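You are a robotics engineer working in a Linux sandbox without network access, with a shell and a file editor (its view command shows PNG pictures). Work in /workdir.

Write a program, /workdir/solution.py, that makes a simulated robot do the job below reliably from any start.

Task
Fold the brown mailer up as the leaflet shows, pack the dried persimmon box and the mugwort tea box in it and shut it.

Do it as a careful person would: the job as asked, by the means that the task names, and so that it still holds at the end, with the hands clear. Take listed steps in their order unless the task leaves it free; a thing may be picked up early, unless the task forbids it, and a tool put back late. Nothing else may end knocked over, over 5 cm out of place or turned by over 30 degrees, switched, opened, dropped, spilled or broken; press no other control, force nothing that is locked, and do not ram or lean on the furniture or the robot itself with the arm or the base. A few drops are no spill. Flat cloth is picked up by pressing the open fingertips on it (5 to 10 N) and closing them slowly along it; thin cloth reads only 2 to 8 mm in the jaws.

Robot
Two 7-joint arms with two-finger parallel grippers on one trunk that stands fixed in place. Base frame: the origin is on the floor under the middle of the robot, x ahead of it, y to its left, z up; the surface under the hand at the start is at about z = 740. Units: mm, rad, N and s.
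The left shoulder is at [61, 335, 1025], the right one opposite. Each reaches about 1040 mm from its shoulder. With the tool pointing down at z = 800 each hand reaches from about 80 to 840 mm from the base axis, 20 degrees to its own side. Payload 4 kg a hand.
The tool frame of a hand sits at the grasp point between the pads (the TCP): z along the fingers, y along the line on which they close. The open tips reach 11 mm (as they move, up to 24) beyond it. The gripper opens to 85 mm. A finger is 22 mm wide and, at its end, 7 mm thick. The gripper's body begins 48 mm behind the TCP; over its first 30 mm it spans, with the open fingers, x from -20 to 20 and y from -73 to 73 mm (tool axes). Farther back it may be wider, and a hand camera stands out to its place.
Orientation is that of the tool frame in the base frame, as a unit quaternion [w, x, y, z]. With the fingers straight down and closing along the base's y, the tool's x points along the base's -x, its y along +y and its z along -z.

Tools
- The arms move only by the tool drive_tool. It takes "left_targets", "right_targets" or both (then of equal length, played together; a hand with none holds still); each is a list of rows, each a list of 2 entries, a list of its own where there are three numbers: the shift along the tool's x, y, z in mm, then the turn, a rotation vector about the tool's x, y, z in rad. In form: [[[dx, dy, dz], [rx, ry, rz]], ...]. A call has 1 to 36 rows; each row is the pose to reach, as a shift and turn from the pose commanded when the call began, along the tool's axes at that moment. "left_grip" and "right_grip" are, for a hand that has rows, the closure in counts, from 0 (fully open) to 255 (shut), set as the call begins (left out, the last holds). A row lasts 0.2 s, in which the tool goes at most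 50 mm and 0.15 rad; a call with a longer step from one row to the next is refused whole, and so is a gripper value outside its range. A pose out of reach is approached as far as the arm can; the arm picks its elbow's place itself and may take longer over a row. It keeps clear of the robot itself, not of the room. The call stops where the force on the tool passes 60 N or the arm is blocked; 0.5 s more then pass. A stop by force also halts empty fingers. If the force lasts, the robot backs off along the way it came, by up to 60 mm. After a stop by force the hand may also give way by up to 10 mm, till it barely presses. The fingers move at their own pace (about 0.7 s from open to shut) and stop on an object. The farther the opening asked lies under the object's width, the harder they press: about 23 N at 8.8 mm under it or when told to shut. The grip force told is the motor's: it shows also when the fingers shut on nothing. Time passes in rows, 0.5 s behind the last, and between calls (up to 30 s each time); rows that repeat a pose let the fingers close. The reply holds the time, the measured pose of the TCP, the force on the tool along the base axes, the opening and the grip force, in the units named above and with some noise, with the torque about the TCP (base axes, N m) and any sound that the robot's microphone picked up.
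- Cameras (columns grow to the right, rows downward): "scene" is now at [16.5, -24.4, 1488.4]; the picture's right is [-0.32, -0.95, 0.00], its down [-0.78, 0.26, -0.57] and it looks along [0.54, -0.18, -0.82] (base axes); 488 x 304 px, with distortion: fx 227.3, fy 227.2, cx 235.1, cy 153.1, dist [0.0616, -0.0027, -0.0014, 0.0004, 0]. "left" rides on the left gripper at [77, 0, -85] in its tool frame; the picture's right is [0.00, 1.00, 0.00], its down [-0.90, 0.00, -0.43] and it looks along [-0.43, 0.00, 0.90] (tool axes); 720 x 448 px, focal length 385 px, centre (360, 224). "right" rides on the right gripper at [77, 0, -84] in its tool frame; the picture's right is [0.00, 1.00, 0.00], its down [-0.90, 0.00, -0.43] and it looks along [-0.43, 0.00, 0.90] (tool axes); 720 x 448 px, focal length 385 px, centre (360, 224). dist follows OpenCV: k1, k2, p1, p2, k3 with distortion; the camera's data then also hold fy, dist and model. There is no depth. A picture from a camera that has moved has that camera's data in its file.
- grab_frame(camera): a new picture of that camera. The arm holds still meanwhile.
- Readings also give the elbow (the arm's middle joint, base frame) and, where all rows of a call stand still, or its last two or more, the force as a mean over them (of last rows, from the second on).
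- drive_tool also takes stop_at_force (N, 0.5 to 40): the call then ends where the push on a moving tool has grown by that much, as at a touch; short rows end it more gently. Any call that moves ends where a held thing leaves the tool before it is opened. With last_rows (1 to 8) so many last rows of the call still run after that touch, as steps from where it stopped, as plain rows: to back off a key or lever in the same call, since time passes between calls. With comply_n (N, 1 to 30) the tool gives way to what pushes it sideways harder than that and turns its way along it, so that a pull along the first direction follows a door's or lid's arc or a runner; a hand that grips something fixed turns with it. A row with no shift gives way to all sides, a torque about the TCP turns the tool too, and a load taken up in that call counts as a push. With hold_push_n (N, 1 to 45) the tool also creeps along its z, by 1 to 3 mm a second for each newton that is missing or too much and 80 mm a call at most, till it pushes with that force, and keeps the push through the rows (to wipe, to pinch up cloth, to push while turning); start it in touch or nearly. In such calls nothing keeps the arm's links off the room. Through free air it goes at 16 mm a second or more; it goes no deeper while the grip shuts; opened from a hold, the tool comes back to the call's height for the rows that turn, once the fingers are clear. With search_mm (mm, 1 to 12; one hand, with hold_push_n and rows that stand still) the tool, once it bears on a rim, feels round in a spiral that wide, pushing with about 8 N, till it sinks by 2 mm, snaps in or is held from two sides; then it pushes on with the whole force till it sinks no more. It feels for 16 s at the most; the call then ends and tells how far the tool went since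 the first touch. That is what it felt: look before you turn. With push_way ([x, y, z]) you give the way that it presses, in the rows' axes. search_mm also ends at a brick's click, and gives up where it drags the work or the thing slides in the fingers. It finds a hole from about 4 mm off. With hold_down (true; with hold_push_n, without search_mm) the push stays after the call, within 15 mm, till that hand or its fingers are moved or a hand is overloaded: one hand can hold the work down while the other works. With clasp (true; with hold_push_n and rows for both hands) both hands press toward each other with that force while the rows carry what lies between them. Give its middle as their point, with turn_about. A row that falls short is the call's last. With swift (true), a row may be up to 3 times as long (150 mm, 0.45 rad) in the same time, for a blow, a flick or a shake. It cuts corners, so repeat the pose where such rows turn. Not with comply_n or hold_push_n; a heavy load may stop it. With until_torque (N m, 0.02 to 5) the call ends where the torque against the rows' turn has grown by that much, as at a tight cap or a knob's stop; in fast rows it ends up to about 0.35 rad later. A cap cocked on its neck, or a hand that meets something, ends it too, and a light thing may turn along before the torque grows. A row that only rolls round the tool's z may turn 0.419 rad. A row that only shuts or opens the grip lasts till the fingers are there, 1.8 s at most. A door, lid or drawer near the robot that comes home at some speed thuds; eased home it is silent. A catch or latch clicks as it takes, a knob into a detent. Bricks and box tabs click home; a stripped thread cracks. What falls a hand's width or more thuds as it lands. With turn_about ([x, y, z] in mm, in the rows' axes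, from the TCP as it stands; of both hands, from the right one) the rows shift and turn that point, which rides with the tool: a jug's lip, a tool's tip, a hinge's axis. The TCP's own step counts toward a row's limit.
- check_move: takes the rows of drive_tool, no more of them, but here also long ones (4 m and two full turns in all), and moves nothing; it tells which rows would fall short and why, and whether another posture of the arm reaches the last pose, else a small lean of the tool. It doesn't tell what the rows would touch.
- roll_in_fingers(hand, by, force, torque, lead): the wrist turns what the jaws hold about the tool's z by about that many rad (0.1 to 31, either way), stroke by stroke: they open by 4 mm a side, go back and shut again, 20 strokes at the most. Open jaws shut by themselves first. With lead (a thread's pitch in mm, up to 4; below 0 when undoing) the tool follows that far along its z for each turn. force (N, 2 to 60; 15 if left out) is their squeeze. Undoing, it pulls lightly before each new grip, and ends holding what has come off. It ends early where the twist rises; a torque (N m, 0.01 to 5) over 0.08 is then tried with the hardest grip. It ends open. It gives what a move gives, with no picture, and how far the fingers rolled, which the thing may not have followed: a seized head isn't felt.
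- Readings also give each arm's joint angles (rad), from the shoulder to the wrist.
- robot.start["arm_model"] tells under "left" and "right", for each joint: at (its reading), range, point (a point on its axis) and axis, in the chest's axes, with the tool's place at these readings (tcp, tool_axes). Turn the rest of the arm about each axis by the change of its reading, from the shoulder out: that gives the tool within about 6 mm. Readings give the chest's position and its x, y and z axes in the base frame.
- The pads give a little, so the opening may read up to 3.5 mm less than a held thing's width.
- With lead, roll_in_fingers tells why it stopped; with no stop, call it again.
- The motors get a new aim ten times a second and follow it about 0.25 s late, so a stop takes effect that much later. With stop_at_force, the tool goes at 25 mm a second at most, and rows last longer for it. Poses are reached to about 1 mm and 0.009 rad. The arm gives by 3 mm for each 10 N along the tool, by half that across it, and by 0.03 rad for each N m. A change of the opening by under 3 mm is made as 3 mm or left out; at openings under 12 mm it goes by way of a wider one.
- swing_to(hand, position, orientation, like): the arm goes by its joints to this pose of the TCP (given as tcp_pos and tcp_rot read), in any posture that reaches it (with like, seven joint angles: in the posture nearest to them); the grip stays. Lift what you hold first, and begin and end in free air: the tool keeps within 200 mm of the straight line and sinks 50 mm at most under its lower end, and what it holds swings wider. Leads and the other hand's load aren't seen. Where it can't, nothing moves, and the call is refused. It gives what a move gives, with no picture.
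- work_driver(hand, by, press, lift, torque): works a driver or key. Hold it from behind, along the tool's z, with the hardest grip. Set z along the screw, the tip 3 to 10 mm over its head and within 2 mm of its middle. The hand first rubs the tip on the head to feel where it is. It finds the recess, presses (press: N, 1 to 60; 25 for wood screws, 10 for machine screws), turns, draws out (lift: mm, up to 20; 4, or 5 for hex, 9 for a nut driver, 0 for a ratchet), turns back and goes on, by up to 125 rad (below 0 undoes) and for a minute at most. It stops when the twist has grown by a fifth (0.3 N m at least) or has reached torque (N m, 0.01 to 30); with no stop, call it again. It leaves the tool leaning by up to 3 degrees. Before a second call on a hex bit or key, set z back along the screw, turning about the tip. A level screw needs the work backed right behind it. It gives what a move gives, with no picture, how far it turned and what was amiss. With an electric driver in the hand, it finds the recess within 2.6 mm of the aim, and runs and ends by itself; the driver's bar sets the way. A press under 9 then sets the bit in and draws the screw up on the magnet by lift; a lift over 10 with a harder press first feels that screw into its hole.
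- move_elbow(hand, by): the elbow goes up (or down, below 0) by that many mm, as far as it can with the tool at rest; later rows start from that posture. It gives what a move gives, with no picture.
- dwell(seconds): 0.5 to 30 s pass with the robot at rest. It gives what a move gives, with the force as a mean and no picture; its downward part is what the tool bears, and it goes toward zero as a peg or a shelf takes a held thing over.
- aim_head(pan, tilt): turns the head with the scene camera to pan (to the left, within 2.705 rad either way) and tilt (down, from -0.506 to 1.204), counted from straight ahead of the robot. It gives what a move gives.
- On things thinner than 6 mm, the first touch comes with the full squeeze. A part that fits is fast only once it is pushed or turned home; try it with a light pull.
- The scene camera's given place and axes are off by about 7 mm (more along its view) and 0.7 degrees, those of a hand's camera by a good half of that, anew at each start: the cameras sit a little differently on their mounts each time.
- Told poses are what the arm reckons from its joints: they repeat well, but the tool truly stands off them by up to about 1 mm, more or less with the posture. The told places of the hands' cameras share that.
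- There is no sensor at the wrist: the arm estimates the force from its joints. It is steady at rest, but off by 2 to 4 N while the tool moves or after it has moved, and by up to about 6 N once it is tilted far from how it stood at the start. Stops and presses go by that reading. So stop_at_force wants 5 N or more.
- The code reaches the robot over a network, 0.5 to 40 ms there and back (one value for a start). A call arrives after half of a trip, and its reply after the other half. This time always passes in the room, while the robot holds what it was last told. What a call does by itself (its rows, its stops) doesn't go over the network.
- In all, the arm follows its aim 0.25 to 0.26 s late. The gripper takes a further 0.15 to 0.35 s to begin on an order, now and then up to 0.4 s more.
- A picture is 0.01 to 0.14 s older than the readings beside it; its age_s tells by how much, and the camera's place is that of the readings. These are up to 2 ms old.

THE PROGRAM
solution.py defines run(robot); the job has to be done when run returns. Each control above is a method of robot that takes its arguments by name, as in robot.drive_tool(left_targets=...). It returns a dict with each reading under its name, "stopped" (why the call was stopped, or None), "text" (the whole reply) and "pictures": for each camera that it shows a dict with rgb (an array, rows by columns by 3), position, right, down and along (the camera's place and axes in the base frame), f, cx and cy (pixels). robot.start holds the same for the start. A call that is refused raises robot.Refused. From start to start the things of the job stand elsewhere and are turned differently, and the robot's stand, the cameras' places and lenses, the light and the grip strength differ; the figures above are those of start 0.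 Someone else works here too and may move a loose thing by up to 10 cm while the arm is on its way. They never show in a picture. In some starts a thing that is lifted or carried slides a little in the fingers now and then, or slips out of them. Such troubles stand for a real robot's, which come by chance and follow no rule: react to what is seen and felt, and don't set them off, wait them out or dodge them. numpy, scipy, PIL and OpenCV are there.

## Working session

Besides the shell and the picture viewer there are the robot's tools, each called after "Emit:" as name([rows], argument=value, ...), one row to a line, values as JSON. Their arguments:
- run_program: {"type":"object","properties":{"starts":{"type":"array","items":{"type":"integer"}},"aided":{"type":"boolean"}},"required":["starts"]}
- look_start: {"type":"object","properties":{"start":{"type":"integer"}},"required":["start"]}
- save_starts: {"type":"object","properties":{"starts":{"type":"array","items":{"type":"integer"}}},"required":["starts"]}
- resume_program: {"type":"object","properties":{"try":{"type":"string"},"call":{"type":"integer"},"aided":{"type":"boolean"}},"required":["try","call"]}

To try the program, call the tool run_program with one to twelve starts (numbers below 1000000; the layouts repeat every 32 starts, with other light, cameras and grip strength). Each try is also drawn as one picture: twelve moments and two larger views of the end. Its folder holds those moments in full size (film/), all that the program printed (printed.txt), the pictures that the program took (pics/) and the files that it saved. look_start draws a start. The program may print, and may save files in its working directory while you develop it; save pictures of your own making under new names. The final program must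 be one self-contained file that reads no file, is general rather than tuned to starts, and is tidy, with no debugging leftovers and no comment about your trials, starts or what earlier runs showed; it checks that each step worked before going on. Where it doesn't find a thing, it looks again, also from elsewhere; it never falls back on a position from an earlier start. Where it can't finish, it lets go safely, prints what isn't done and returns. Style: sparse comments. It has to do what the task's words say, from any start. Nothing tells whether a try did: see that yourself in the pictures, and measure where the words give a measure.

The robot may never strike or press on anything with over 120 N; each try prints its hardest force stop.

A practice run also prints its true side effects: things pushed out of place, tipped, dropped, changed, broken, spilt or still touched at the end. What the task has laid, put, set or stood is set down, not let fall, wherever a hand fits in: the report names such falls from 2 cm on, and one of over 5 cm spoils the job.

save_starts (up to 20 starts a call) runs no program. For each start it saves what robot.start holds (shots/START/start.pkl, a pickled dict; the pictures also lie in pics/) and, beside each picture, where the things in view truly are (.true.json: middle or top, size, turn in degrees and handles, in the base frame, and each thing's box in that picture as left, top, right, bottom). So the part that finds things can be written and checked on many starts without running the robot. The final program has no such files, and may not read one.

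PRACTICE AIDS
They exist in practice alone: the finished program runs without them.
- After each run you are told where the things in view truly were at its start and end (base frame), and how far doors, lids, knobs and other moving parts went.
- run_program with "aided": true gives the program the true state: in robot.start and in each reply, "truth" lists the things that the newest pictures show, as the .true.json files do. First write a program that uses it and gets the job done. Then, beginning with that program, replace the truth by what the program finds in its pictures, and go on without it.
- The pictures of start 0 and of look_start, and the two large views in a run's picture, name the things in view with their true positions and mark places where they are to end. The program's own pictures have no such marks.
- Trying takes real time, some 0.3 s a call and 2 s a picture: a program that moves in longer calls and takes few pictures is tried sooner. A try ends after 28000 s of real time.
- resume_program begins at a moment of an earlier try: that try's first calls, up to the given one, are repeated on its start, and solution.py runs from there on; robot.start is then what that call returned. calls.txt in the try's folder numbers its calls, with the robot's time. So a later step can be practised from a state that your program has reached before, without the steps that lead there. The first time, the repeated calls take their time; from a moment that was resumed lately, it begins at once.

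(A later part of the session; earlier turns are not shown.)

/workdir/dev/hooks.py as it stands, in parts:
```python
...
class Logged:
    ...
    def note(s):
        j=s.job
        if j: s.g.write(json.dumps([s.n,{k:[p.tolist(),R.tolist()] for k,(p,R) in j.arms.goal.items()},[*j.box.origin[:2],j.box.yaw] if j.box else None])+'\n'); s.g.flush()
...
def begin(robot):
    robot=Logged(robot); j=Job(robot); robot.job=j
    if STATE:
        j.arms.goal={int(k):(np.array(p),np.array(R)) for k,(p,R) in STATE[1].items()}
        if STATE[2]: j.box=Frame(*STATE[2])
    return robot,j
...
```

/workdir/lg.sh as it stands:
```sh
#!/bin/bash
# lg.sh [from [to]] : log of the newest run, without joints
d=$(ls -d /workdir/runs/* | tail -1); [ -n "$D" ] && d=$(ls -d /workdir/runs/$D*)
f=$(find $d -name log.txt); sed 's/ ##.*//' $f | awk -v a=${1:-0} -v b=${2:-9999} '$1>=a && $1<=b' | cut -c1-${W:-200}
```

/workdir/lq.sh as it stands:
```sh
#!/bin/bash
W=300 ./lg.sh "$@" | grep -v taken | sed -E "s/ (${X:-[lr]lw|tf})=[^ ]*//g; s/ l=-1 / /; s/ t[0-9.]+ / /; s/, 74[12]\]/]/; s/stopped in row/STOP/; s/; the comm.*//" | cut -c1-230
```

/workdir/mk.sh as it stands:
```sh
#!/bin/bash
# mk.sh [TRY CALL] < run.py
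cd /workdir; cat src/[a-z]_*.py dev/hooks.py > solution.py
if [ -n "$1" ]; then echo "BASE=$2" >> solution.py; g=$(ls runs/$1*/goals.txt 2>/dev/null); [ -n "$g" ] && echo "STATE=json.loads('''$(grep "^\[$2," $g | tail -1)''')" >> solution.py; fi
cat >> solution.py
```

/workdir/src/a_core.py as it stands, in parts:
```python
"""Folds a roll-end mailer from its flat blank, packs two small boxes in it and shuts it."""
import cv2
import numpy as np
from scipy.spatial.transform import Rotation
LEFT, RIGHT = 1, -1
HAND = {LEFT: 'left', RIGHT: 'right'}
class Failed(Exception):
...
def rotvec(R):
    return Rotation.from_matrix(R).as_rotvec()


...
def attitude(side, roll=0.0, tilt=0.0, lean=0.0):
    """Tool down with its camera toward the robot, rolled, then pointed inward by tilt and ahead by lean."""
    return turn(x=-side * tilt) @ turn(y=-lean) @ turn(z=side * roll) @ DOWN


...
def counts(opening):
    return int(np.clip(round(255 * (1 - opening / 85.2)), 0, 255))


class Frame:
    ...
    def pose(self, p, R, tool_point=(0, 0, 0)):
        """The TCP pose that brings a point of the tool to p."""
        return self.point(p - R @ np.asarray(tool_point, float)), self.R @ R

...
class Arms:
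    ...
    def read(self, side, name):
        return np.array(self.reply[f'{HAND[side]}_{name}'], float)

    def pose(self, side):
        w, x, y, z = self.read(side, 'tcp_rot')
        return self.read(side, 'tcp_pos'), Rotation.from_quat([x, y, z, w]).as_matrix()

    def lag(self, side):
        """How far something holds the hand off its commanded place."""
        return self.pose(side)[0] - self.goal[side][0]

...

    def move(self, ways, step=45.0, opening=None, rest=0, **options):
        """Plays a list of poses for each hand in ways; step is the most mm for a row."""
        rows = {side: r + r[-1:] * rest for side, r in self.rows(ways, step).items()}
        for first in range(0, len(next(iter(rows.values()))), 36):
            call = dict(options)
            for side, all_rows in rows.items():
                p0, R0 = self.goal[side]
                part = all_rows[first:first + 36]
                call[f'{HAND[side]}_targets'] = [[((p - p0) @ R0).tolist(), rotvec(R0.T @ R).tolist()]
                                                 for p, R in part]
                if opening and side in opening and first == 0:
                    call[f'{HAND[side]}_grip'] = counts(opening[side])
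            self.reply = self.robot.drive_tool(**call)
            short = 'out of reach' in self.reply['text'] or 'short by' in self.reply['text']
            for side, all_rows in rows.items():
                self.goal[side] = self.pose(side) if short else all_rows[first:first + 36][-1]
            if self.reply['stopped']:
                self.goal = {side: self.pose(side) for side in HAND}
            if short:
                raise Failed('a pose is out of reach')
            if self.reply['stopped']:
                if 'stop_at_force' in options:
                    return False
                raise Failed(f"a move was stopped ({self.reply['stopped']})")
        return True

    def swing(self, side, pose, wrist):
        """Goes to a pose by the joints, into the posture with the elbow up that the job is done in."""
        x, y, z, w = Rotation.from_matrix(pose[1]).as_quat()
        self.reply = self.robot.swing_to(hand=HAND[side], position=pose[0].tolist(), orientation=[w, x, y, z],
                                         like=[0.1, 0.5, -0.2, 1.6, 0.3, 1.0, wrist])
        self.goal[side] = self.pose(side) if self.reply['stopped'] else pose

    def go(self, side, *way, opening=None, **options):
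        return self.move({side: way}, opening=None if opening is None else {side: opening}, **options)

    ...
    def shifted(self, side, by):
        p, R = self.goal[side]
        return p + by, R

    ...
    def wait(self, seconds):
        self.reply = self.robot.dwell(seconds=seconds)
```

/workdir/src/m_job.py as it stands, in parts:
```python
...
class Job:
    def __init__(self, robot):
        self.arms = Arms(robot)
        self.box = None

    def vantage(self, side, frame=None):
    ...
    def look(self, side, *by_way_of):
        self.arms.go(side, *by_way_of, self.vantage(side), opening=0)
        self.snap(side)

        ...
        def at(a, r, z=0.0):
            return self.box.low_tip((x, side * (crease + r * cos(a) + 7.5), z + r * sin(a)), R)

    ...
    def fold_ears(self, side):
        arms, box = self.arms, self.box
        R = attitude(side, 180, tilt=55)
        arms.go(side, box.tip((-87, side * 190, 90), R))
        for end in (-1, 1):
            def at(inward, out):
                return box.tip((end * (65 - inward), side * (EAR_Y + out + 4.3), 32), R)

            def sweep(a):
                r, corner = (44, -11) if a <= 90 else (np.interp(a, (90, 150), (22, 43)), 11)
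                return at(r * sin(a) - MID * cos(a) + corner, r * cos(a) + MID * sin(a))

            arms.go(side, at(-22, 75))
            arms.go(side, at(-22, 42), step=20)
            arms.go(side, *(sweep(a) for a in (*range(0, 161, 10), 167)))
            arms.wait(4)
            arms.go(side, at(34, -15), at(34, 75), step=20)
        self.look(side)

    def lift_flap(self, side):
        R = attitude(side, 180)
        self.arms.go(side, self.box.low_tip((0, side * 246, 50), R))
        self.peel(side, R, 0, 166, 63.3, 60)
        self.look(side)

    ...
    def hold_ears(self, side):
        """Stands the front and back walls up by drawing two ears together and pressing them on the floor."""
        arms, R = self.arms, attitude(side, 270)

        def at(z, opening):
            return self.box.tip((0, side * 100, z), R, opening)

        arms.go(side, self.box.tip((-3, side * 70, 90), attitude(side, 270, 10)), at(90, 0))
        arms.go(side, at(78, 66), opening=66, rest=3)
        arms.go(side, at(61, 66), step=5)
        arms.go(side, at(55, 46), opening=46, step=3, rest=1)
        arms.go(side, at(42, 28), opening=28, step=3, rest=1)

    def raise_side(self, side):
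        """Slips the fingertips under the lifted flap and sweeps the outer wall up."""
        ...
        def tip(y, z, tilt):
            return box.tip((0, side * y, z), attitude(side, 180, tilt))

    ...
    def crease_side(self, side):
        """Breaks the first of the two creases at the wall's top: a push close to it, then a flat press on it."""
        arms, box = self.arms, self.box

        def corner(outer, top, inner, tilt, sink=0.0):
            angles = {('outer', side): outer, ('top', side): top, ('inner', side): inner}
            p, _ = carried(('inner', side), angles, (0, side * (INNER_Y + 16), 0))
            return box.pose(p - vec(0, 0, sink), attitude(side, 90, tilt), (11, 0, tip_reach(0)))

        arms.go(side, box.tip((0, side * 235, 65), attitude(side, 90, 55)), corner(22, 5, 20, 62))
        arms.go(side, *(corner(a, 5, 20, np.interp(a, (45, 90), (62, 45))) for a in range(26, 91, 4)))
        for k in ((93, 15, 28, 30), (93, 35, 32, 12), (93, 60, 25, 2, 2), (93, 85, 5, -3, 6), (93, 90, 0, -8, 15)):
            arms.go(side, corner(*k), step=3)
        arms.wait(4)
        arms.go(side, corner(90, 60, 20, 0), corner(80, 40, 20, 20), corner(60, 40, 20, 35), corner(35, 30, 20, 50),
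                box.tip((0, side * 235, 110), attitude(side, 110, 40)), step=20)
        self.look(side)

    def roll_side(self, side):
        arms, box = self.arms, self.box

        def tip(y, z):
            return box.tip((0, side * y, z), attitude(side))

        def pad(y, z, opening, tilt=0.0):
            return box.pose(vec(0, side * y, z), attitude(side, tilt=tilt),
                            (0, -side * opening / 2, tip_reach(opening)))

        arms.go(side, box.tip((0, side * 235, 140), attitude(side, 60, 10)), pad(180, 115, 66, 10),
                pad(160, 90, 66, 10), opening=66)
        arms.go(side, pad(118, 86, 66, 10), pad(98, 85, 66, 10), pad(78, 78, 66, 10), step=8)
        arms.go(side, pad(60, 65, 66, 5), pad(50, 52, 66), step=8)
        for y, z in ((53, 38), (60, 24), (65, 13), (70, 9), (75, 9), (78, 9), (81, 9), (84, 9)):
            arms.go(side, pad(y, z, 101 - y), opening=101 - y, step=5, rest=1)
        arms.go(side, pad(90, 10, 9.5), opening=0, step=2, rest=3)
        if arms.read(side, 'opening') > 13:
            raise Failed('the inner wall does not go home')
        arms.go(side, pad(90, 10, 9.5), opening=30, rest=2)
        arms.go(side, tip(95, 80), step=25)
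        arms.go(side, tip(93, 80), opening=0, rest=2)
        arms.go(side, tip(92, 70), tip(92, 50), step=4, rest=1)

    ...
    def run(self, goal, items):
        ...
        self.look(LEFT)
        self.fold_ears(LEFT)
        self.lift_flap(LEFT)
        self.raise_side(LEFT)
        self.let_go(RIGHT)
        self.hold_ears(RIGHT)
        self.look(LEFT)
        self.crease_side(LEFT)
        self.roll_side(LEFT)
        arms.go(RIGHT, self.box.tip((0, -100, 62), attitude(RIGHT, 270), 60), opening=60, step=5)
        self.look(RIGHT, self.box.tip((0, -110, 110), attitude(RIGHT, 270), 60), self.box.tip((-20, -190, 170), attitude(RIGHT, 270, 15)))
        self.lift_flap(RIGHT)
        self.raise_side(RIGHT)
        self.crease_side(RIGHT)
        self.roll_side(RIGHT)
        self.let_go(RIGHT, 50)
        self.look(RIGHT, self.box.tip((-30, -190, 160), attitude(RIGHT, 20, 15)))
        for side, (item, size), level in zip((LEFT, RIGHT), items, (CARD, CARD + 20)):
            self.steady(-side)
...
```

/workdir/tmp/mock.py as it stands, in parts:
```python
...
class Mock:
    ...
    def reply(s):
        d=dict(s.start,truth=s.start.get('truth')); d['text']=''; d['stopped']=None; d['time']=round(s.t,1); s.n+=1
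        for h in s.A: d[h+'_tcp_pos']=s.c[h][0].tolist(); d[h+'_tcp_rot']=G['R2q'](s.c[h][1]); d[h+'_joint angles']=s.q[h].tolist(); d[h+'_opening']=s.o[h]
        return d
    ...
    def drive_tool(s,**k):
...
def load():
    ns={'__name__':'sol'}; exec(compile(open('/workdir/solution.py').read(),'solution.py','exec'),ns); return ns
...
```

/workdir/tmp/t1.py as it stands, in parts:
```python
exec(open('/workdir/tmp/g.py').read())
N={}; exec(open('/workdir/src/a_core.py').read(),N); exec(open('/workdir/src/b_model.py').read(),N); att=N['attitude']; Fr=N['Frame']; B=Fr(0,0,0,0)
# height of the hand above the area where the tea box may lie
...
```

```bash
cd /workdir; X='l|tf|[lr]lw' ./lq.sh | grep -v -E 'fold_ears:3(68|7[0-9])|peel|press' | cut -c1-170
```

```text
62 fold_ears:380 L[14.2 56.3 3.1] F[-2 0 21] o0/32 R[-42.7 -58.3 32.3] F[0 1 -1] o0/32 bw=73 fw=67 lbe=-1 rbe=-1 rfe=157 M[514, 36] 1 0 
63 fold_ears:381 R[-30.2 -175.5 32.4] F[-1 2 -3] o0/32 bw=73 fw=66 lbe=-1 rbe=-1 rfe=91 M[514, 36] 1 0 
67 fold_ears:380 L[14.3 56.3 3.1] F[-2 0 21] o0/32 R[43.3 -58.4 32.6] F[-1 0 -1] o0/32 bw=62 fw=66 lbe=-1 rbe=155 rfe=90 M[514, 36] 1 0 
68 fold_ears:381 R[30.7 -174.7 32.4] F[0 0 -2] o0/32 bw=62 fw=66 lbe=-1 rbe=90 rfe=90 M[514, 36] 1 0 
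69 look:257 R[-30.2 -205.6 195.7] F[1 1 -1] o0/32 bw=62 fw=66 lbe=-1 rbe=90 rfe=90 M[514, 36] 1 0 
71 let_go:277 L[10.5 58.7 26.3] F[0 -1 -3] o0/32 bw=62 fw=66 lbe=-1 rbe=90 rfe=90 M[512, 36] 1 0 
72 run:664 L[-30.8 189.9 170.7] F[0 -1 -2] o0/32 lbe=-1 rbe=90 rfe=90 M[512, 36] 1 0 
73 hold_floor:392 R[-2.8 -55.3 42.2] F[0 1 -1] o0/32 bw=62 fw=66 rbe=90 rfe=90 M[512, 36] 1 0 
76 look:257 L[-30.9 204.9 195.2] F[1 0 -2] o0/33 bw=62 fw=66 lbe=-1 rbe=90 rfe=90 M[513, 37] 1 0 
82 fold_ears:380 L[-43.0 58.4 32.2] F[0 0 -4] o0/32 R[-0.2 -56.2 4.8] F[-5 -2 26] o0/30 bw=62 fw=65 lbe=-1 lfe=156 rbe=90 rfe=90 M[513, 37] 2 0 
83 fold_ears:381 L[-31.5 173.6 31.6] F[-1 -2 -2] o0/32 bw=62 fw=65 lbe=-1 lfe=90 rbe=90 rfe=90 M[513, 37] 2 0 
87 fold_ears:380 L[42.6 58.4 32.7] F[-4 0 -3] o0/32 R[0.7 -56.1 4.9] F[-4 -2 25] o0/30 bw=62 fw=65 lbe=151 lfe=90 rbe=90 rfe=90 M[515, 36] 1 0 
88 fold_ears:381 L[30.8 174.1 31.8] F[-1 -1 -4] o0/33 bw=62 fw=65 lbe=87 lfe=90 rbe=90 rfe=90 M[515, 36] 1 0 
89 look:257 L[-30.8 204.3 194.7] F[1 0 -2] o0/32 bw=62 fw=65 lbe=87 lfe=90 rbe=90 rfe=90 M[515, 37] 1 0 
91 lift_flap:386 L[-0.0 245.8 49.7] F[0 0 0] o0/32 bw=62 fw=65 rbe=90 rfe=90 M[515, 37] 1 0 
96 look:257 L[-30.1 205.3 195.5] F[0 1 -1] o0/32 bw=62 fw=65 lbe=87 lfe=90 rbe=90 rfe=90 M[515, 37] 1 0 
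98 raise_side:420 L[-0.1 245.2 60.0] F[-1 -1 -1] o0/33 bw=62 fw=65 liw=16 lwt=2 rbe=90 rfe=90 M[515, 37] 1 0 
99 raise_side:421 L[-0.1 232.0 7.0] F[-1 6 0] o0/32 bw=62 fw=65 lbe=87 liw=16 lwt=2 rbe=90 rfe=90 M[516, 36] 1 0 
100 raise_side:422 L[-0.3 70.8 110.9] F[-1 1 -2] o0/32 bw=62 fw=65 lbe=87 lfe=90 liw=33 low=85 lwt=12 rbe=90 rfe=90 M[516, 37] 1 0 
101 raise_side:423 L[-0.1 235.4 70.3] F[-2 -1 -4] o0/32 bw=62 fw=65 liw=18 low=38 lwt=4 rbe=90 rfe=90 M[516, 37] 1 0 
102 let_go:277 R[-3.0 -56.7 25.6] F[-1 1 -1] o0/32 bw=62 fw=65 liw=18 low=38 lwt=4 rbe=90 rfe=90 M[515, 36] 1 0 
103 hold_ears:403 R[0.3 -100.0 90.6] F[0 1 -1] o0/32 bw=62 fw=65 liw=18 low=38 lwt=4 rbe=90 rfe=90 M[515, 36] 1 0 
104 hold_ears:404 R[-0.0 -100.8 78.0] F[0 1 1] o66/0 bw=62 fw=65 liw=18 low=38 lwt=4 rbe=90 rfe=90 M[515, 36] 1 0 
105 hold_ears:405 R[1.4 -99.5 64.9] F[-2 2 6] o66/0 bw=64 fw=68 liw=18 low=38 lwt=4 rbe=90 rfe=91 M[515, 36] 1 0 
106 hold_ears:406 R[0.8 -99.7 56.7] F[0 1 4] o44/0 bw=78 fw=81 liw=18 low=38 lwt=4 rbe=90 rfe=90 M[515, 36] 1 0 
107 hold_ears:407 R[1.5 -99.3 47.3] F[-1 0 8] o27/0 bw=91 fw=92 liw=18 low=38 lwt=4 rbe=90 rfe=91 M[515, 36] 1 0 
108 look:257 L[-30.2 204.3 194.5] F[0 0 -3] o0/32 bw=91 fw=92 liw=18 rbe=90 rfe=91 M[515, 36] 1 0 
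110 crease_side:434 L[-0.4 180.5 29.8] F[-3 -1 -3] o0/32 bw=91 fw=92 lbe=87 lfe=90 liw=18 low=38 lwt=4 rbe=90 rfe=91 M[515, 36] 1 0 
111 crease_side:435 L[-0.1 100.8 78.3] F[0 1 -3] o0/30 bw=91 lbe=90 lfe=90 liw=18 low=89 lwt=5 rbe=90 rfe=91 M[515, 36] 1 0 
112 crease_side:437 L[-0.5 94.0 77.6] F[-1 4 -2] o0/30 bw=91 lbe=90 lfe=90 liw=32 low=90 lwt=15 rbe=91 rfe=91 M[515, 36] 1 0 
113 crease_side:437 L[0.3 88.5 76.4] F[-1 3 2] o0/30 lbe=90 lfe=90 liw=39 low=90 lwt=26 rbe=91 rfe=91 M[515, 36] 1 0 
114 crease_side:437 L[0.4 84.2 70.1] F[-2 2 6] o0/29 lbe=90 lfe=90 liw=40 low=90 lwt=48 rbe=91 rfe=91 M[515, 36] 1 0 
115 crease_side:437 L[0.5 83.0 67.2] F[-1 4 13] o0/30 lbe=90 lfe=90 liw=28 low=90 lwt=65 rbe=91 rfe=91 M[515, 36] 1 0 
116 crease_side:437 L[0.6 83.0 66.1] F[-4 5 26] o0/30 lbe=90 lfe=90 liw=32 low=90 lwt=67 rbe=91 rfe=91 M[515, 36] 1 0 
117 crease_side:438 L[0.7 83.3 65.8] F[-4 5 26] o0/30 R[0.9 -98.7 47.3] F[-1 0 8] o27/0 lbe=90 lfe=90 liw=29 low=90 lwt=72 rbe=91 rfe=91 M[515, 36] 1 0 
118 crease_side:439 L[-0.4 235.5 110.7] F[-1 -1 -4] o0/32 bw=92 fw=92 liw=19 lwt=39 rbe=91 rfe=91 M[515, 36] 1 0 
119 look:257 L[-30.7 205.3 195.5] F[0 1 -2] o0/32 bw=92 fw=92 liw=19 rbe=91 rfe=91 M[515, 36] 1 0 
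121 roll_side:453 L[-0.8 192.4 84.9] F[0 0 -2] o66/0 bw=92 fw=92 liw=19 low=50 lwt=39 rbe=91 rfe=91 M[515, 36] 1 0 
122 roll_side:455 L[-0.3 111.1 72.8] F[0 1 0] o66/0 bw=92 lbe=89 lfe=90 liw=24 low=82 lwt=54 rbe=91 rfe=91 M[515, 36] 1 0 
123 roll_side:456 L[-0.3 83.7 53.6] F[0 2 4] o67/0 fw=91 lbe=90 lfe=90 liw=41 low=90 lwt=67 rbe=91 rfe=91 M[515, 36] 1 0 
124 roll_side:458 L[0.1 77.6 39.3] F[1 0 4] o48/1 bw=91 lbe=90 lfe=90 liw=57 low=90 lwt=70 rbe=91 rfe=91 M[515, 36] 1 0 
125 roll_side:458 L[-0.4 80.9 24.5] F[0 -2 4] o41/0 bw=91 fw=91 lbe=90 lfe=90 liw=73 low=90 lwt=71 rbe=91 rfe=91 M[515, 36] 1 0 
126 roll_side:458 L[-1.0 83.4 13.8] F[0 -1 2] o36/1 bw=91 fw=91 lbe=90 lfe=90 liw=82 low=89 lwt=72 rbe=91 rfe=91 M[515, 36] 1 0 
127 roll_side:458 L[-0.3 86.3 9.9] F[0 -2 3] o31/1 bw=91 fw=91 lbe=90 lfe=90 liw=88 low=89 lwt=72 rbe=91 rfe=91 M[515, 36] 1 0 
128 roll_side:458 L[-0.5 87.8 9.3] F[1 -3 1] o26/1 bw=91 fw=91 lbe=90 lfe=90 liw=92 low=89 lwt=72 rbe=91 rfe=91 M[515, 36] 1 0 
129 roll_side:458 L[-0.8 89.8 8.9] F[0 -4 0] o24/0 bw=91 fw=91 lbe=90 lfe=90 liw=95 low=89 lwt=72 rbe=91 rfe=91 M[515, 36] 1 0 
130 roll_side:458 L[-0.4 91.6 8.9] F[0 -3 0] o20/1 bw=91 fw=91 lbe=90 lfe=90 liw=99 low=89 lwt=72 rbe=91 rfe=91 M[515, 36] 1 0 
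131 roll_side:458 L[-0.6 92.7 9.6] F[1 -4 -1] o17/1 bw=91 fw=91 lbe=90 lfe=90 liw=101 low=89 lwt=72 rbe=91 rfe=91 M[515, 36] 1 0 
132 roll_side:459 L[0.5 97.1 9.9] F[0 1 0] o9/40 fw=91 lbe=90 lfe=90 liw=111 low=90 lwt=69 rbe=89 rfe=89 M[516, 38] 1 0 
133 roll_side:462 L[-0.1 95.6 11.0] F[1 -2 0] o30/1 bw=91 fw=91 lbe=90 lfe=90 liw=102 low=89 lwt=65 rbe=89 rfe=89 M[516, 38] 1 0 
134 roll_side:463 L[-0.5 95.7 80.9] F[0 0 0] o30/0 lbe=88 lfe=89 liw=60 low=51 lwt=42 rbe=86 rfe=86 M[516, 42] 1 0 
135 roll_side:464 L[-0.8 95.3 81.4] F[0 3 2] o8/40 lbe=88 lfe=89 liw=58 low=49 lwt=43 rbe=86 rfe=86 M[516, 42] 1 0 
136 roll_side:465 L[0.1 92.0 70.3] F[-1 0 1] o0/32 lbe=87 lfe=89 liw=69 low=45 lwt=50 rbe=86 rfe=86 M[516, 42] 1 0 STOP 3 (left hand): the held thing left the tool
```

```bash
cd /workdir && sed -i 's/DEC=0$/DEC=0/' dev/hooks.py && ./mk.sh 045_start25 116 <<'EOF'
DEC=1
def run(robot):
    robot,self=begin(robot); arms=self.arms
    try:
        for k in range(5):
            arms.move({RIGHT:[arms.shifted(RIGHT,(0,0,2))],LEFT:[arms.goal[LEFT]]},step=1,rest=2)
    except Failed as e: print(e)
    robot.note()
EOF
```

```text
(no output)
```

Emit:
resume_program(try="045_start25", call=116, aided=true)

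```text
start 25: the program ran to its end; ended at 238 s after 5 calls; force stops 0; side effects: parcel right front ear is still touched; parcel right back ear is still touched; parcel left roll is still touched; parcel left inner is still touched; picture: runs/046_start25/film.png
truly, at the start (base frame, mm): brown mailer middle [602.0, 36.0, 741.0], turned -115.0 degrees; dried persimmon box middle [680.0, 395.0, 750.0], turned -90.0 degrees; brown mailer inside top [605.0, 34.0, 743.0], turned -115.0 degrees; mugwort tea box middle [677.0, -261.0, 749.0], turned -94.0 degrees; brown mailer right inner wall middle [517.0, -144.0, 741.0], turned to 0.0 degrees (shut 90.0, open 0.0); brown mailer right wall top middle [532.0, -113.0, 741.0], turned to 0.0 degrees (shut 90.0, open 0.0); brown mailer right outer wall middle [546.0, -82.0, 741.0], turned to -0.0 degrees (shut 90.0, open 0.0); brown mailer right back ear middle [631.0, -112.0, 741.0], turned to 0.0 degrees (shut 90.0, open 0.0); brown mailer right front ear middle [469.0, -36.0, 741.0], turned to -0.0 degrees (shut 90.0, open 0.0); brown mailer left front ear middle [573.0, 184.0, 741.0], turned to -0.0 degrees (shut 90.0, open 0.0); brown mailer right lid wing middle [718.0, -141.0, 741.0], turned to 0.0 degrees (shut 90.0, open 0.0); brown mailer front wall middle [520.0, 74.0, 741.0], turned to 0.0 degrees (shut 90.0, open 0.0); brown mailer back wall middle [684.0, -3.0, 741.0], turned to -0.0 degrees (shut 90.0, open 0.0); brown mailer left wall top middle [672.0, 185.0, 741.0], turned to 0.0 degrees (shut 90.0, open 0.0); brown mailer left outer wall middle [657.0, 153.0, 741.0], turned to -0.0 degrees (shut 90.0, open 0.0); brown mailer left inner wall middle [687.0, 216.0, 741.0], turned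 to 0.0 degrees (shut 90.0, open 0.0)
truly, at the end (base frame, mm): brown mailer middle [515.0, 36.0, 741.0], turned -89.0 degrees; dried persimmon box middle [680.0, 395.0, 750.0], turned -90.0 degrees; brown mailer inside top [519.0, 36.0, 743.0], turned -89.0 degrees; mugwort tea box middle [677.0, -261.0, 749.0], turned -94.0 degrees; brown mailer left wall top middle [514.0, 132.0, 806.0], turned to 73.5 degrees (shut 90.0, open 0.0); brown mailer left inner wall middle [514.0, 98.0, 800.0], turned to 29.1 degrees (shut 90.0, open 0.0); brown mailer right back ear middle [552.0, -58.0, 774.0], turned to 89.9 degrees (shut 90.0, open 0.0); brown mailer right front ear middle [485.0, -59.0, 771.0], turned to 89.8 degrees (shut 90.0, open 0.0); brown mailer left outer wall middle [514.0, 135.0, 773.0], turned to 89.4 degrees (shut 90.0, open 0.0); brown mailer left front ear middle [482.0, 131.0, 771.0], turned to 89.9 degrees (shut 90.0, open 0.0); brown mailer right outer wall middle [517.0, -94.0, 742.0], turned to 0.2 degrees (shut 90.0, open 0.0); brown mailer left lid wing middle [593.0, 148.0, 860.0], turned to 0.1 degrees (shut 90.0, open 0.0); brown mailer right lid wing middle [596.0, -73.0, 861.0], turned to 2.5 degrees (shut 90.0, open 0.0); brown mailer right wall top middle [518.0, -129.0, 742.0], turned to -0.0 degrees (shut 90.0, open 0.0); brown mailer front wall middle [457.0, 35.0, 773.0], turned to 91.4 degrees (shut 90.0, open 0.0); brown mailer back wall middle [577.0, 37.0, 773.0], turned to 84.6 degrees (shut 90.0, open 0.0)
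truly, parts that move: brown mailer right inner wall turns from 90 (shut) to 0 (open) degrees: 0 at the start, 0 to 0.2 on the way, 0.2 at the end; brown mailer right wall top turns from 90 (shut) to 0 (open) degrees: 0 at the start, 0 to 0 on the way, -0 at the end; brown mailer right outer wall turns from 90 (shut) to 0 (open) degrees: -0 at the start, -0 to 0.2 on the way, 0.2 at the end; brown mailer right back ear turns from 90 (shut) to 0 (open) degrees: 0 at the start, -1.1 to 155.1 on the way, 89.9 at the end; brown mailer right front ear turns from 90 (shut) to 0 (open) degrees: -0 at the start, -0 to 156.7 on the way, 89.8 at the end; brown mailer left front ear turns from 90 (shut) to 0 (open) degrees: -0 at the start, -0 to 155.8 on the way, 89.9 at the end; brown mailer right lid wing turns from 90 (shut) to 0 (open) degrees: 0 at the start, 0 to 5.5 on the way, 2.5 at the end; brown mailer front wall turns from 90 (shut) to 0 (open) degrees: 0 at the start, 0 to 92.3 on the way, 91.4 at the end
```

```bash
cd /workdir; X='tf|[lr]lw' ./lq.sh | cut -c1-230
```

```text
117 run:664 L[0.6 83.2 65.9] F[-4 5 26] o0/30 R[1.1 -98.8 47.1] F[-1 0 5] o26/0 lbe=89.6 lfe=89.9 liw=30.9 low=90.1 lwt=69.0 l=-9.2 rbe=90.8 rfe=91.0 M[515, 36] 1 0 
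118 run:664 L[0.7 83.2 65.8] F[-4 5 26] o0/30 R[1.7 -98.9 47.6] F[0 1 3] o26/0 lbe=89.6 lfe=89.9 liw=29.8 low=89.9 lwt=70.4 l=-9.2 rbe=90.6 rfe=90.8 M[515, 36] 1 0 
119 run:664 L[0.7 83.3 65.7] F[-4 5 26] o0/30 R[0.8 -99.8 49.9] F[0 0 2] o26/0 lbe=89.5 lfe=89.9 liw=29.4 low=89.7 lwt=71.5 l=-9.2 rbe=89.6 rfe=89.9 M[515, 36] 1 0 
120 run:664 L[0.8 83.5 65.6] F[-4 5 26] o0/30 R[0.8 -99.5 52.4] F[0 1 4] o28/0 fw=91.4 lbe=89.5 lfe=89.9 liw=29.2 low=89.5 lwt=72.8 rbe=89.9 rfe=89.9 M[515, 36] 1 0 
121 run:664 L[0.7 83.5 65.5] F[-4 5 26] o0/30 R[0.4 -99.7 53.4] F[0 1 3] o28/0 fw=91.4 lbe=89.4 lfe=89.9 liw=29.1 low=89.4 lwt=73.5 rbe=89.9 rfe=89.8 M[515, 36] 1 0 
```

```bash
cd /workdir && python3 - <<'EOF'
s=open('src/a_core.py').read()
a=s.index('    def move(self'); b=s.index('    def swing(')
s=s[:a]+'''    def move(self, ways, step=45.0, opening=None, rest=0):
        """Plays a list of poses for each hand in ways; step is the most mm for a row."""
        rows = {side: r + r[-1:] * rest for side, r in self.rows(ways, step).items()}
        call = {f'{HAND[side]}_grip': counts(mm) for side, mm in (opening or {}).items()}
        aims = {side: rows.get(side, [self.goal[side]]) for side in HAND}
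        for side in rows:
            p0, R0 = self.goal[side]
            call[f'{HAND[side]}_targets'] = [[((p - p0) @ R0).tolist(), rotvec(R0.T @ R).tolist()]
                                             for p, R in rows[side][:36]]
            self.goal[side] = rows[side][:36][-1]
        self.reply = self.robot.drive_tool(**call)
        stopped, text = self.reply['stopped'], self.reply['text']
        short = 'out of reach' in text or 'short by' in text
        for side in HAND:
            if stopped or (short and side in rows):
                self.goal[side] = self.pose(side)
        if stopped and 'left the tool' in stopped:
            done = int(re.search(r'row (\\d+)', stopped)[1]) - 1
            self.move({side: way[min(done, len(way) - 1):] for side, way in aims.items()}, step)
        elif stopped or short:
            raise Failed(f'a move was stopped ({stopped})' if stopped else 'a pose is out of reach')
        elif len(rows[next(iter(rows))]) > 36:
            self.move({side: way[36:] for side, way in rows.items()}, step)

'''+s[b:]
s=s.replace("import cv2\n","import re\n\nimport cv2\n")
open('src/a_core.py','w').write(s)

s=open('src/m_job.py').read()
s=s.replace("return self.box.tip((0, side * 100, z), R, opening)","return self.box.tip((0, side * 97, z), R, opening)")
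s=s.replace("""        arms.go(side, at(42, 28), opening=28, step=3, rest=1)
""","""        arms.go(side, at(40, 28), opening=28, step=3, rest=1)
        firm = arms.goal[side]
        self.holds = {True: firm, False: (firm[0] + [0, 0, arms.lag(side)[2] + 1.5], firm[1])}

    def bear(self, side, firmly):
        \"\"\"A firm hold on the ears leans the walls into the side wall's way; a light one lets the box slide.\"\"\"
        if self.holds:
            self.arms.go(side, self.holds[firmly], step=3, rest=1)
""")
s=s.replace("""        for k in ((93, 15, 28, 30), (93, 35, 32, 12), (93, 60, 25, 2, 2), (93, 85, 5, -3, 6), (93, 90, 0, -8, 15)):
            arms.go(side, corner(*k), step=3)
""","""        arms.go(side, corner(93, 15, 28, 30), corner(93, 35, 32, 12), corner(93, 60, 25, 2, 2), step=3)
        self.bear(-side, False)
        arms.go(side, corner(93, 85, 5, -3, 6), corner(93, 90, 0, -8, 13), step=3)
""")
s=s.replace("""        arms.wait(4)
        arms.go(side, corner(90, 60, 20, 0), corner(80""","""        arms.wait(4)
        arms.go(side, corner(90, 60, 20, 0), corner(80""")
s=s.replace("""                box.tip((0, side * 235, 110), attitude(side, 110, 40)), step=20)
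""","""                box.tip((0, side * 235, 110), attitude(side, 110, 40)), step=20)
        self.bear(-side, True)
""")
s=s.replace("""        arms.go(side, pad(60, 65, 66, 5), pad(50, 52, 66), step=8)
""","""        self.bear(-side, False)
        arms.go(side, pad(60, 65, 66, 5), pad(50, 52, 66), step=8)
""")
s=s.replace("        self.box = None\n","        self.box = self.holds = None\n")
s=s.replace("""        self.roll_side(LEFT)
        arms.go(RIGHT, self.box.tip((0, -100, 62)""","""        self.roll_side(LEFT)
        self.holds = None
        arms.go(RIGHT, self.box.tip((0, -97, 62)""")
open('src/m_job.py','w').write(s)
EOF
./mk.sh 045_start25 106 <<'EOF'
DEC=0
def run(robot):
    robot,self=begin(robot); arms=self.arms
    try:
        side=RIGHT
        arms.go(side, self.box.tip((0, side * 100, 40), attitude(side,270), 28), opening=28, step=3, rest=1)
        firm = arms.goal[side]
        self.holds = {True: firm, False: (firm[0] + [0, 0, arms.lag(side)[2] + 1.5], firm[1])}
        self.bear(RIGHT,False); self.bear(RIGHT,True)
        self.look(LEFT)
        self.crease_side(LEFT)
        self.roll_side(LEFT)
        self.holds = None
        arms.go(RIGHT, self.box.tip((0, -100, 62), attitude(RIGHT, 270), 60), opening=60, step=5)
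        self.look(RIGHT, self.box.tip((0, -110, 110), attitude(RIGHT, 270), 60), self.box.tip((-20, -190, 170), attitude(RIGHT, 270, 15)))
        self.lift_flap(RIGHT)
        self.raise_side(RIGHT)
        self.crease_side(RIGHT)
        self.roll_side(RIGHT)
    except Failed as e: print(e)
    robot.note()
EOF
```

```text
(no output)
```

Emit:
resume_program(try="045_start25", call=106, aided=true)

```text
start 25: the program ran to its end; ended at 356 s after 72 calls; force stops 0; side effects: parcel right front ear is still touched; parcel left inner is still touched; picture: runs/047_start25/film.png
truly, at the start (base frame, mm): brown mailer middle [602.0, 36.0, 741.0], turned -115.0 degrees; dried persimmon box middle [680.0, 395.0, 750.0], turned -90.0 degrees; brown mailer inside top [605.0, 34.0, 743.0], turned -115.0 degrees; mugwort tea box middle [677.0, -261.0, 749.0], turned -94.0 degrees; brown mailer right inner wall middle [517.0, -144.0, 741.0], turned to 0.0 degrees (shut 90.0, open 0.0); brown mailer right wall top middle [532.0, -113.0, 741.0], turned to 0.0 degrees (shut 90.0, open 0.0); brown mailer right outer wall middle [546.0, -82.0, 741.0], turned to -0.0 degrees (shut 90.0, open 0.0); brown mailer right back ear middle [631.0, -112.0, 741.0], turned to 0.0 degrees (shut 90.0, open 0.0); brown mailer right front ear middle [469.0, -36.0, 741.0], turned to -0.0 degrees (shut 90.0, open 0.0); brown mailer left front ear middle [573.0, 184.0, 741.0], turned to -0.0 degrees (shut 90.0, open 0.0); brown mailer right lid wing middle [718.0, -141.0, 741.0], turned to 0.0 degrees (shut 90.0, open 0.0); brown mailer front wall middle [520.0, 74.0, 741.0], turned to 0.0 degrees (shut 90.0, open 0.0); brown mailer back wall middle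 [684.0, -3.0, 741.0], turned to -0.0 degrees (shut 90.0, open 0.0); brown mailer left wall top middle [672.0, 185.0, 741.0], turned to 0.0 degrees (shut 90.0, open 0.0); brown mailer left outer wall middle [657.0, 153.0, 741.0], turned to -0.0 degrees (shut 90.0, open 0.0); brown mailer left inner wall middle [687.0, 216.0, 741.0], turned to 0.0 degrees (shut 90.0, open 0.0)
truly, at the end (base frame, mm): brown mailer middle [516.0, 42.0, 741.0], turned -89.0 degrees; dried persimmon box middle [680.0, 395.0, 750.0], turned -90.0 degrees; brown mailer inside top [520.0, 42.0, 743.0], turned -89.0 degrees; mugwort tea box middle [677.0, -261.0, 749.0], turned -94.0 degrees; brown mailer left inner wall middle [515.0, 142.0, 803.0], turned to 80.4 degrees (shut 90.0, open 0.0); brown mailer right front ear middle [485.0, -53.0, 772.0], turned to 90.3 degrees (shut 90.0, open 0.0); brown mailer right back ear middle [550.0, -53.0, 772.0], turned to 89.6 degrees (shut 90.0, open 0.0); brown mailer left wall top middle [515.0, 173.0, 798.0], turned to 38.6 degrees (shut 90.0, open 0.0); brown mailer left outer wall middle [515.0, 157.0, 768.0], turned to 57.9 degrees (shut 90.0, open 0.0); brown mailer left lid wing middle [583.0, 153.0, 862.0], turned to 0.1 degrees (shut 90.0, open 0.0); brown mailer right outer wall middle [518.0, -88.0, 741.0], turned to -0.0 degrees (shut 90.0, open 0.0); brown mailer right lid wing middle [585.0, -68.0, 862.0], turned to 1.3 degrees (shut 90.0, open 0.0); brown mailer right wall top middle [518.0, -123.0, 742.0], turned to 1.9 degrees (shut 90.0, open 0.0); brown mailer lid middle [584.0, 43.0, 861.0], turned to -9.4 degrees (shut 90.0, open 0.0); brown mailer back wall middle [575.0, 43.0, 773.0], turned to 90.4 degrees (shut 90.0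, open 0.0); brown mailer front wall middle [457.0, 41.0, 773.0], turned to 90.2 degrees (shut 90.0, open 0.0)
truly, parts that move: brown mailer right inner wall turns from 90 (shut) to 0 (open) degrees: 0 at the start, 0 to 44.2 on the way, 17.2 at the end; brown mailer right wall top turns from 90 (shut) to 0 (open) degrees: 0 at the start, -0.1 to 14.9 on the way, 1.9 at the end; brown mailer right outer wall turns from 90 (shut) to 0 (open) degrees: -0 at the start, -0.1 to 2.2 on the way, -0 at the end; brown mailer right back ear turns from 90 (shut) to 0 (open) degrees: 0 at the start, -1.1 to 155.1 on the way, 89.6 at the end; brown mailer right front ear turns from 90 (shut) to 0 (open) degrees: -0 at the start, -0 to 156.7 on the way, 90.3 at the end; brown mailer left front ear turns from 90 (shut) to 0 (open) degrees: -0 at the start, -0 to 155.8 on the way, 106.1 at the end; brown mailer right lid wing turns from 90 (shut) to 0 (open) degrees: 0 at the start, 0 to 5.5 on the way, 1.3 at the end; brown mailer front wall turns from 90 (shut) to 0 (open) degrees: 0 at the start, 0 to 92.3 on the way, 90.2 at the end
```

```bash
cd /workdir; X='l|tf|[lr]lw|[lr][bf]e' ./lq.sh | grep -v -E 'peel|press' | cut -c1-170
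```

```text
107 run:675 R[1.5 -99.0 46.1] F[0 0 9] o27/0 bw=91 fw=92 liw=18 low=38 lwt=4 M[515, 36] 1 0 
108 bear:414 R[0.8 -99.4 50.2] F[1 1 3] o28/0 bw=88 fw=88 liw=18 low=38 lwt=4 M[515, 36] 1 0 
109 bear:414 R[1.7 -99.5 44.0] F[1 0 6] o29/0 bw=91 fw=92 liw=18 low=38 lwt=4 M[515, 36] 1 0 
110 look:257 L[-29.5 204.9 195.0] F[-1 -1 -2] o0/32 bw=91 fw=92 liw=18 M[515, 36] 1 0 
112 crease_side:441 L[-0.4 179.5 28.7] F[-2 0 -3] o0/33 bw=91 liw=18 low=38 lwt=4 M[515, 36] 1 0 
113 crease_side:442 L[0.1 100.8 79.0] F[-2 1 -3] o0/30 bw=91 liw=18 low=90 lwt=5 M[515, 36] 1 0 
114 crease_side:443 L[0.4 84.5 70.1] F[-1 2 4] o0/29 liw=39 low=90 lwt=48 M[515, 35] 1 0 
115 bear:414 R[1.5 -99.3 49.2] F[0 0 3] o28/0 liw=39 low=90 lwt=48 M[515, 35] 1 0 
116 crease_side:445 L[0.8 82.0 62.9] F[-2 2 18] o0/31 bw=86 liw=19 low=90 lwt=98 M[515, 35] 1 0 
117 crease_side:446 L[0.8 82.0 62.8] F[-2 2 18] o0/30 R[1.7 -99.4 49.8] F[0 0 3] o28/0 bw=86 liw=19 low=90 lwt=98 M[515, 35] 1 0 
118 crease_side:447 L[-0.3 235.1 110.7] F[0 -2 -3] o0/32 bw=86 fw=85 liw=19 lwt=56 M[515, 35] 1 0 
119 bear:414 R[2.4 -98.6 44.3] F[1 0 6] o29/0 bw=91 fw=91 liw=19 lwt=56 M[515, 35] 1 0 
120 look:257 L[-30.3 205.5 195.3] F[0 0 -2] o0/32 bw=91 fw=91 liw=19 lwt=56 M[515, 35] 1 0 
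122 roll_side:462 L[-0.3 192.4 83.8] F[0 -1 0] o66/0 bw=91 fw=91 liw=19 low=51 lwt=56 M[515, 35] 1 0 
123 roll_side:464 L[0.1 110.4 72.0] F[0 3 1] o66/0 bw=91 liw=21 low=74 lwt=68 M[515, 35] 1 0 
124 bear:414 R[1.7 -98.1 49.4] F[0 1 3] o28/0 bw=86 liw=21 low=73 lwt=68 M[515, 35] 1 0 
125 roll_side:466 L[0.0 83.9 52.2] F[-1 0 2] o66/0 bw=86 liw=26 low=88 lwt=84 M[515, 35] 1 0 
126 roll_side:468 L[0.2 77.4 38.4] F[1 0 3] o48/0 bw=86 liw=34 low=88 lwt=92 M[515, 35] 1 0 
127 roll_side:468 L[0.3 80.2 24.3] F[0 0 3] o41/1 bw=86 fw=86 liw=43 low=90 lwt=98 M[515, 35] 1 0 
128 roll_side:468 L[-0.1 83.0 13.2] F[0 -2 3] o36/1 bw=86 fw=86 liw=54 low=90 lwt=98 M[515, 35] 1 0 
129 roll_side:468 L[-0.3 85.4 9.7] F[-1 -2 3] o31/1 bw=86 fw=86 liw=60 low=90 lwt=98 M[515, 35] 1 0 
130 roll_side:468 L[0.3 87.8 9.3] F[0 -3 2] o27/9 bw=87 fw=86 liw=67 low=89 lwt=95 M[515, 37] 1 0 
131 roll_side:468 L[-0.4 88.9 9.1] F[1 -1 0] o24/0 bw=88 fw=87 liw=84 low=89 lwt=82 M[515, 35] 1 0 STOP 2 (left hand): the held thing left the tool
132 roll_side:468 L[0.3 89.5 9.3] F[0 -1 0] o24/0 R[2.1 -98.1 50.3] F[1 1 4] o28/0 bw=89 fw=88 liw=83 low=89 lwt=84 M[515, 36] 1 0 
133 roll_side:468 L[0.2 91.4 9.5] F[0 -2 1] o22/4 bw=89 fw=89 liw=86 low=89 lwt=81 M[515, 37] 1 0 
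134 roll_side:468 L[0.0 92.1 8.9] F[-1 0 0] o17/0 bw=91 fw=90 liw=102 low=90 lwt=71 M[516, 35] 1 0 STOP 2 (left hand): the held thing left the tool
135 roll_side:468 L[0.0 92.1 8.9] F[-1 0 -1] o17/1 R[1.7 -98.2 50.4] F[2 2 4] o28/0 bw=91 fw=90 liw=102 low=90 lwt=71 M[516, 35] 1 0 
136 roll_side:469 L[0.1 94.4 9.5] F[0 -1 0] o9/39 bw=91 liw=111 low=90 lwt=70 M[516, 35] 1 0 
137 roll_side:472 L[0.1 94.8 10.5] F[0 -2 -1] o30/0 fw=90 liw=99 low=89 lwt=70 M[516, 35] 1 0 
138 roll_side:473 L[0.7 96.0 81.2] F[1 0 -2] o30/0 liw=59 low=62 lwt=57 row=2 M[515, 40, 745] 1 2 
139 roll_side:474 L[0.1 93.3 80.0] F[0 1 0] o0/32 liw=59 low=52 lwt=57 M[515, 41] 1 0 
140 roll_side:475 L[0.5 90.9 65.5] F[-6 4 32] o0/29 liw=76 low=53 lwt=44 M[515, 41] 1 0 
141 run:683 R[-0.7 -100.3 61.4] F[0 2 -1] o61/0 liw=76 low=53 lwt=44 M[515, 41] 1 0 
142 look:257 R[-30.3 -204.8 194.8] F[1 0 0] o0/29 bw=91 fw=90 liw=76 low=54 lwt=43 M[515, 40] 1 0 
144 lift_flap:386 R[-0.2 -245.8 49.7] F[-1 1 -1] o0/29 bw=91 fw=90 liw=76 low=54 lwt=43 M[515, 40] 1 0 
149 look:257 R[-30.5 -204.6 194.2] F[0 2 -1] o0/28 bw=90 fw=90 liw=76 low=55 lwt=43 M[515, 41] 1 0 
151 raise_side:427 R[-0.3 -244.9 59.1] F[0 0 0] o0/28 bw=90 fw=90 liw=76 low=55 lwt=43 riw=18 rwt=3 M[515, 41] 1 0 
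152 raise_side:428 R[0.3 -231.2 6.8] F[0 -7 2] o0/29 bw=90 fw=90 liw=77 low=56 lwt=42 riw=18 rwt=2 M[516, 41] 1 0 
153 raise_side:429 R[-0.3 -70.8 109.6] F[0 1 -2] o0/29 bw=90 fw=90 liw=77 low=56 lwt=42 M[516, 41] 1 0 
154 raise_side:430 R[0.1 -233.8 69.5] F[0 0 0] o0/29 bw=90 fw=90 liw=77 low=56 lwt=42 riw=17 rwt=2 M[516, 41] 1 0 
155 crease_side:441 R[0.5 -180.1 28.5] F[0 0 -1] o0/29 liw=79 low=57 lwt=40 riw=17 rwt=2 M[516, 41] 1 0 
156 crease_side:442 R[0.7 -99.8 77.4] F[-2 2 -1] o0/28 liw=79 low=57 lwt=40 rwt=2 M[516, 41] 1 0 
157 crease_side:443 R[0.3 -84.5 66.8] F[0 2 1] o0/29 bw=90 liw=79 low=57 lwt=40 M[516, 41] 1 0 
158 crease_side:445 R[-0.0 -83.2 52.4] F[0 0 1] o0/29 bw=90 fw=90 liw=79 low=57 lwt=40 M[516, 42] 1 0 
159 crease_side:446 L[1.4 82.5 65.1] F[-2 -2 26] o0/30 R[0.2 -83.3 52.6] F[0 0 1] o0/29 bw=90 fw=90 liw=80 low=57 lwt=40 M[516, 42] 1 0 
160 crease_side:447 R[-0.6 -234.9 109.0] F[-1 1 -1] o0/29 bw=90 fw=90 liw=80 low=57 lwt=39 riw=17 rwt=2 M[516, 42] 1 0 
161 look:257 R[-30.5 -203.8 194.1] F[0 2 0] o0/29 bw=90 fw=90 liw=80 low=57 lwt=39 M[516, 42] 1 0 
163 roll_side:462 R[-0.4 -191.8 82.7] F[0 2 0] o66/0 bw=90 fw=90 liw=80 low=57 lwt=39 riw=17 rwt=2 M[516, 42] 1 0 
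164 roll_side:464 R[0.2 -110.1 70.7] F[0 1 0] o66/0 liw=80 low=57 lwt=39 rwt=2 M[516, 42] 1 0 
165 roll_side:466 R[0.0 -83.0 51.1] F[1 1 0] o66/0 bw=90 liw=80 low=57 lwt=39 rwt=2 M[516, 42] 1 0 
166 roll_side:468 R[-0.2 -76.4 36.9] F[2 1 -2] o48/0 bw=90 fw=90 liw=80 low=58 lwt=39 M[516, 42] 1 0 
167 roll_side:468 R[-0.2 -79.8 22.7] F[1 0 -1] o42/0 bw=90 fw=90 liw=80 low=58 lwt=39 rwt=2 M[516, 42] 1 0 
168 roll_side:468 R[0.3 -82.2 11.7] F[2 2 0] o36/0 bw=90 fw=90 liw=80 low=58 lwt=39 rwt=2 M[516, 42] 1 0 
169 roll_side:468 R[0.1 -84.4 7.5] F[1 0 0] o32/0 bw=90 fw=90 liw=80 low=58 lwt=39 rwt=2 M[516, 42] 1 0 
170 roll_side:468 R[-0.1 -87.5 7.9] F[0 0 0] o26/0 bw=90 fw=90 liw=80 low=58 lwt=39 rwt=2 M[516, 42] 1 0 
171 roll_side:468 R[0.4 -88.5 8.0] F[1 1 0] o24/0 bw=90 fw=90 liw=80 low=58 lwt=39 rwt=2 M[516, 42] 1 0 
172 roll_side:468 R[-0.2 -89.8 7.4] F[1 0 -1] o20/0 bw=90 fw=90 liw=80 low=58 lwt=39 rwt=2 M[516, 42] 1 0 
173 roll_side:468 R[-0.1 -91.4 7.6] F[1 0 -1] o18/0 fw=90 liw=80 low=58 lwt=39 riw=17 rwt=2 M[516, 42] 1 0 
174 roll_side:469 R[-0.2 -94.2 8.5] F[-2 0 -2] o3/35 liw=80 low=58 lwt=39 riw=17 rwt=2 M[516, 42] 1 0 
175 roll_side:472 R[0.4 -94.5 9.5] F[0 0 -1] o30/0 liw=80 low=58 lwt=39 riw=17 rwt=2 M[516, 42] 1 0 
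176 roll_side:473 R[0.4 -94.5 79.3] F[0 1 -1] o30/0 bw=90 liw=80 low=58 lwt=39 M[516, 42] 1 0 
177 roll_side:474 R[0.1 -92.5 78.7] F[-1 2 0] o0/32 bw=90 liw=80 low=58 lwt=39 M[516, 42] 1 0 
178 roll_side:475 R[0.1 -91.1 50.1] F[1 2 2] o0/32 liw=80 low=58 lwt=39 rwt=2 M[516, 42] 1 0 
```

```bash
cd /workdir && sed -n '/^12[4-9] \|^13[0-7] /p' runs/047_start25/log.txt | sed 's/ ##.*//' | cut -c1-260; python3 - <<'EOF'
import pickle,json
d=pickle.load(open('/workdir/runs/047_start25/v121.pkl','rb'))
t=d['truth']; t=t.get('things',t) if isinstance(t,dict) else t
for x in t[:3]: print(x)
EOF
```

```text
124 bear:414 t256.6 R[1.7 -98.1 49.4] F[0 1 3] o28/0 bw=86 lbe=87 lfe=90 liw=21 low=73 lwt=68 rbe=91 rfe=92 rlw=1 M[515, 35, 741] 1 0 
125 roll_side:466 t258.1 L[0.0 83.9 52.2] F[-1 0 2] o66/0 bw=86 lbe=89 lfe=90 liw=26 low=88 lwt=84 rbe=91 rfe=91 rlw=1 M[515, 35, 741] 1 0 
126 roll_side:468 t259.4 L[0.2 77.4 38.4] F[1 0 3] o48/0 bw=86 lbe=89 lfe=89 liw=34 low=88 lwt=92 rbe=91 rfe=91 rlw=1 M[515, 35, 741] 1 0 
127 roll_side:468 t260.7 L[0.3 80.2 24.3] F[0 0 3] o41/1 bw=86 fw=86 lbe=90 lfe=90 liw=43 low=90 lwt=98 rbe=91 rfe=91 rlw=1 M[515, 35, 741] 1 0 
128 roll_side:468 t262.0 L[-0.1 83.0 13.2] F[0 -2 3] o36/1 bw=86 fw=86 lbe=90 lfe=90 liw=54 low=90 lwt=98 rbe=91 rfe=91 rlw=1 M[515, 35, 741] 1 0 
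129 roll_side:468 t262.9 L[-0.3 85.4 9.7] F[-1 -2 3] o31/1 bw=86 fw=86 lbe=90 lfe=90 liw=60 low=90 lwt=98 rbe=91 rfe=91 rlw=1 M[515, 35, 741] 1 0 
130 roll_side:468 t263.8 L[0.3 87.8 9.3] F[0 -3 2] o27/9 bw=87 fw=86 lbe=89 lfe=90 liw=67 low=89 lwt=95 rbe=90 rfe=90 rlw=1 M[515, 37, 742] 1 0 
131 roll_side:468 t265.2 L[-0.4 88.9 9.1] F[1 -1 0] o24/0 bw=88 fw=87 lbe=89 lfe=89 liw=84 low=89 lwt=82 rbe=90 rfe=90 rlw=1 M[515, 35, 741] 1 0 stopped in row 2 (left hand): the held thing left the tool; the commanded pose is now the measured one
132 roll_side:468 t265.9 L[0.3 89.5 9.3] F[0 -1 0] o24/0 R[2.1 -98.1 50.3] F[1 1 4] o28/0 bw=89 fw=88 lbe=90 lfe=89 liw=83 low=89 lwt=84 rbe=90 rfe=90 rlw=1 M[515, 36, 741] 1 0 
133 roll_side:468 t267.3 L[0.2 91.4 9.5] F[0 -2 1] o22/4 bw=89 fw=89 lbe=90 lfe=90 liw=86 low=89 lwt=81 rbe=89 rfe=89 rlw=1 M[515, 37, 742] 1 0 
134 roll_side:468 t269.6 L[0.0 92.1 8.9] F[-1 0 0] o17/0 bw=91 fw=90 lbe=90 lfe=90 liw=102 low=90 lwt=71 rbe=88 rfe=90 rlw=1 M[516, 35, 741] 1 0 stopped in row 2 (left hand): the held thing left the tool; the commanded pose is now the measured one
135 roll_side:468 t270.4 L[0.0 92.1 8.9] F[-1 0 -1] o17/1 R[1.7 -98.2 50.4] F[2 2 4] o28/0 bw=91 fw=90 lbe=90 lfe=90 liw=102 low=90 lwt=71 rbe=88 rfe=89 rlw=1 M[516, 35, 741] 1 0 
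136 roll_side:469 t271.9 L[0.1 94.4 9.5] F[0 -1 0] o9/39 bw=91 lbe=90 lfe=90 liw=111 low=90 lwt=70 rbe=88 rfe=88 rlw=1 M[516, 35, 742] 1 0 
137 roll_side:472 t273.4 L[0.1 94.8 10.5] F[0 -2 -1] o30/0 fw=90 lbe=90 lfe=90 liw=99 low=89 lwt=70 rbe=88 rfe=88 rlw=1 M[516, 35, 742] 1 0 
{'name': 'brown mailer', 'centre': [515.0, 35.0, 741.0], 'size': [196.0, 118.0, 3.0], 'yaw': -89.0, 'tilt': 0, 'foot_top_z': [740.0, 743.0]}
{'name': 'dried persimmon box', 'centre': [680.0, 395.0, 750.0], 'size': [120.0, 55.0, 20.0], 'yaw': -90.0, 'tilt': 0, 'foot_top_z': [740.0, 760.0]}
{'name': 'brown mailer inside', 'top': [519.0, 35.0, 743.0], 'size': [152.0, 91.0], 'yaw': -89.0}
```

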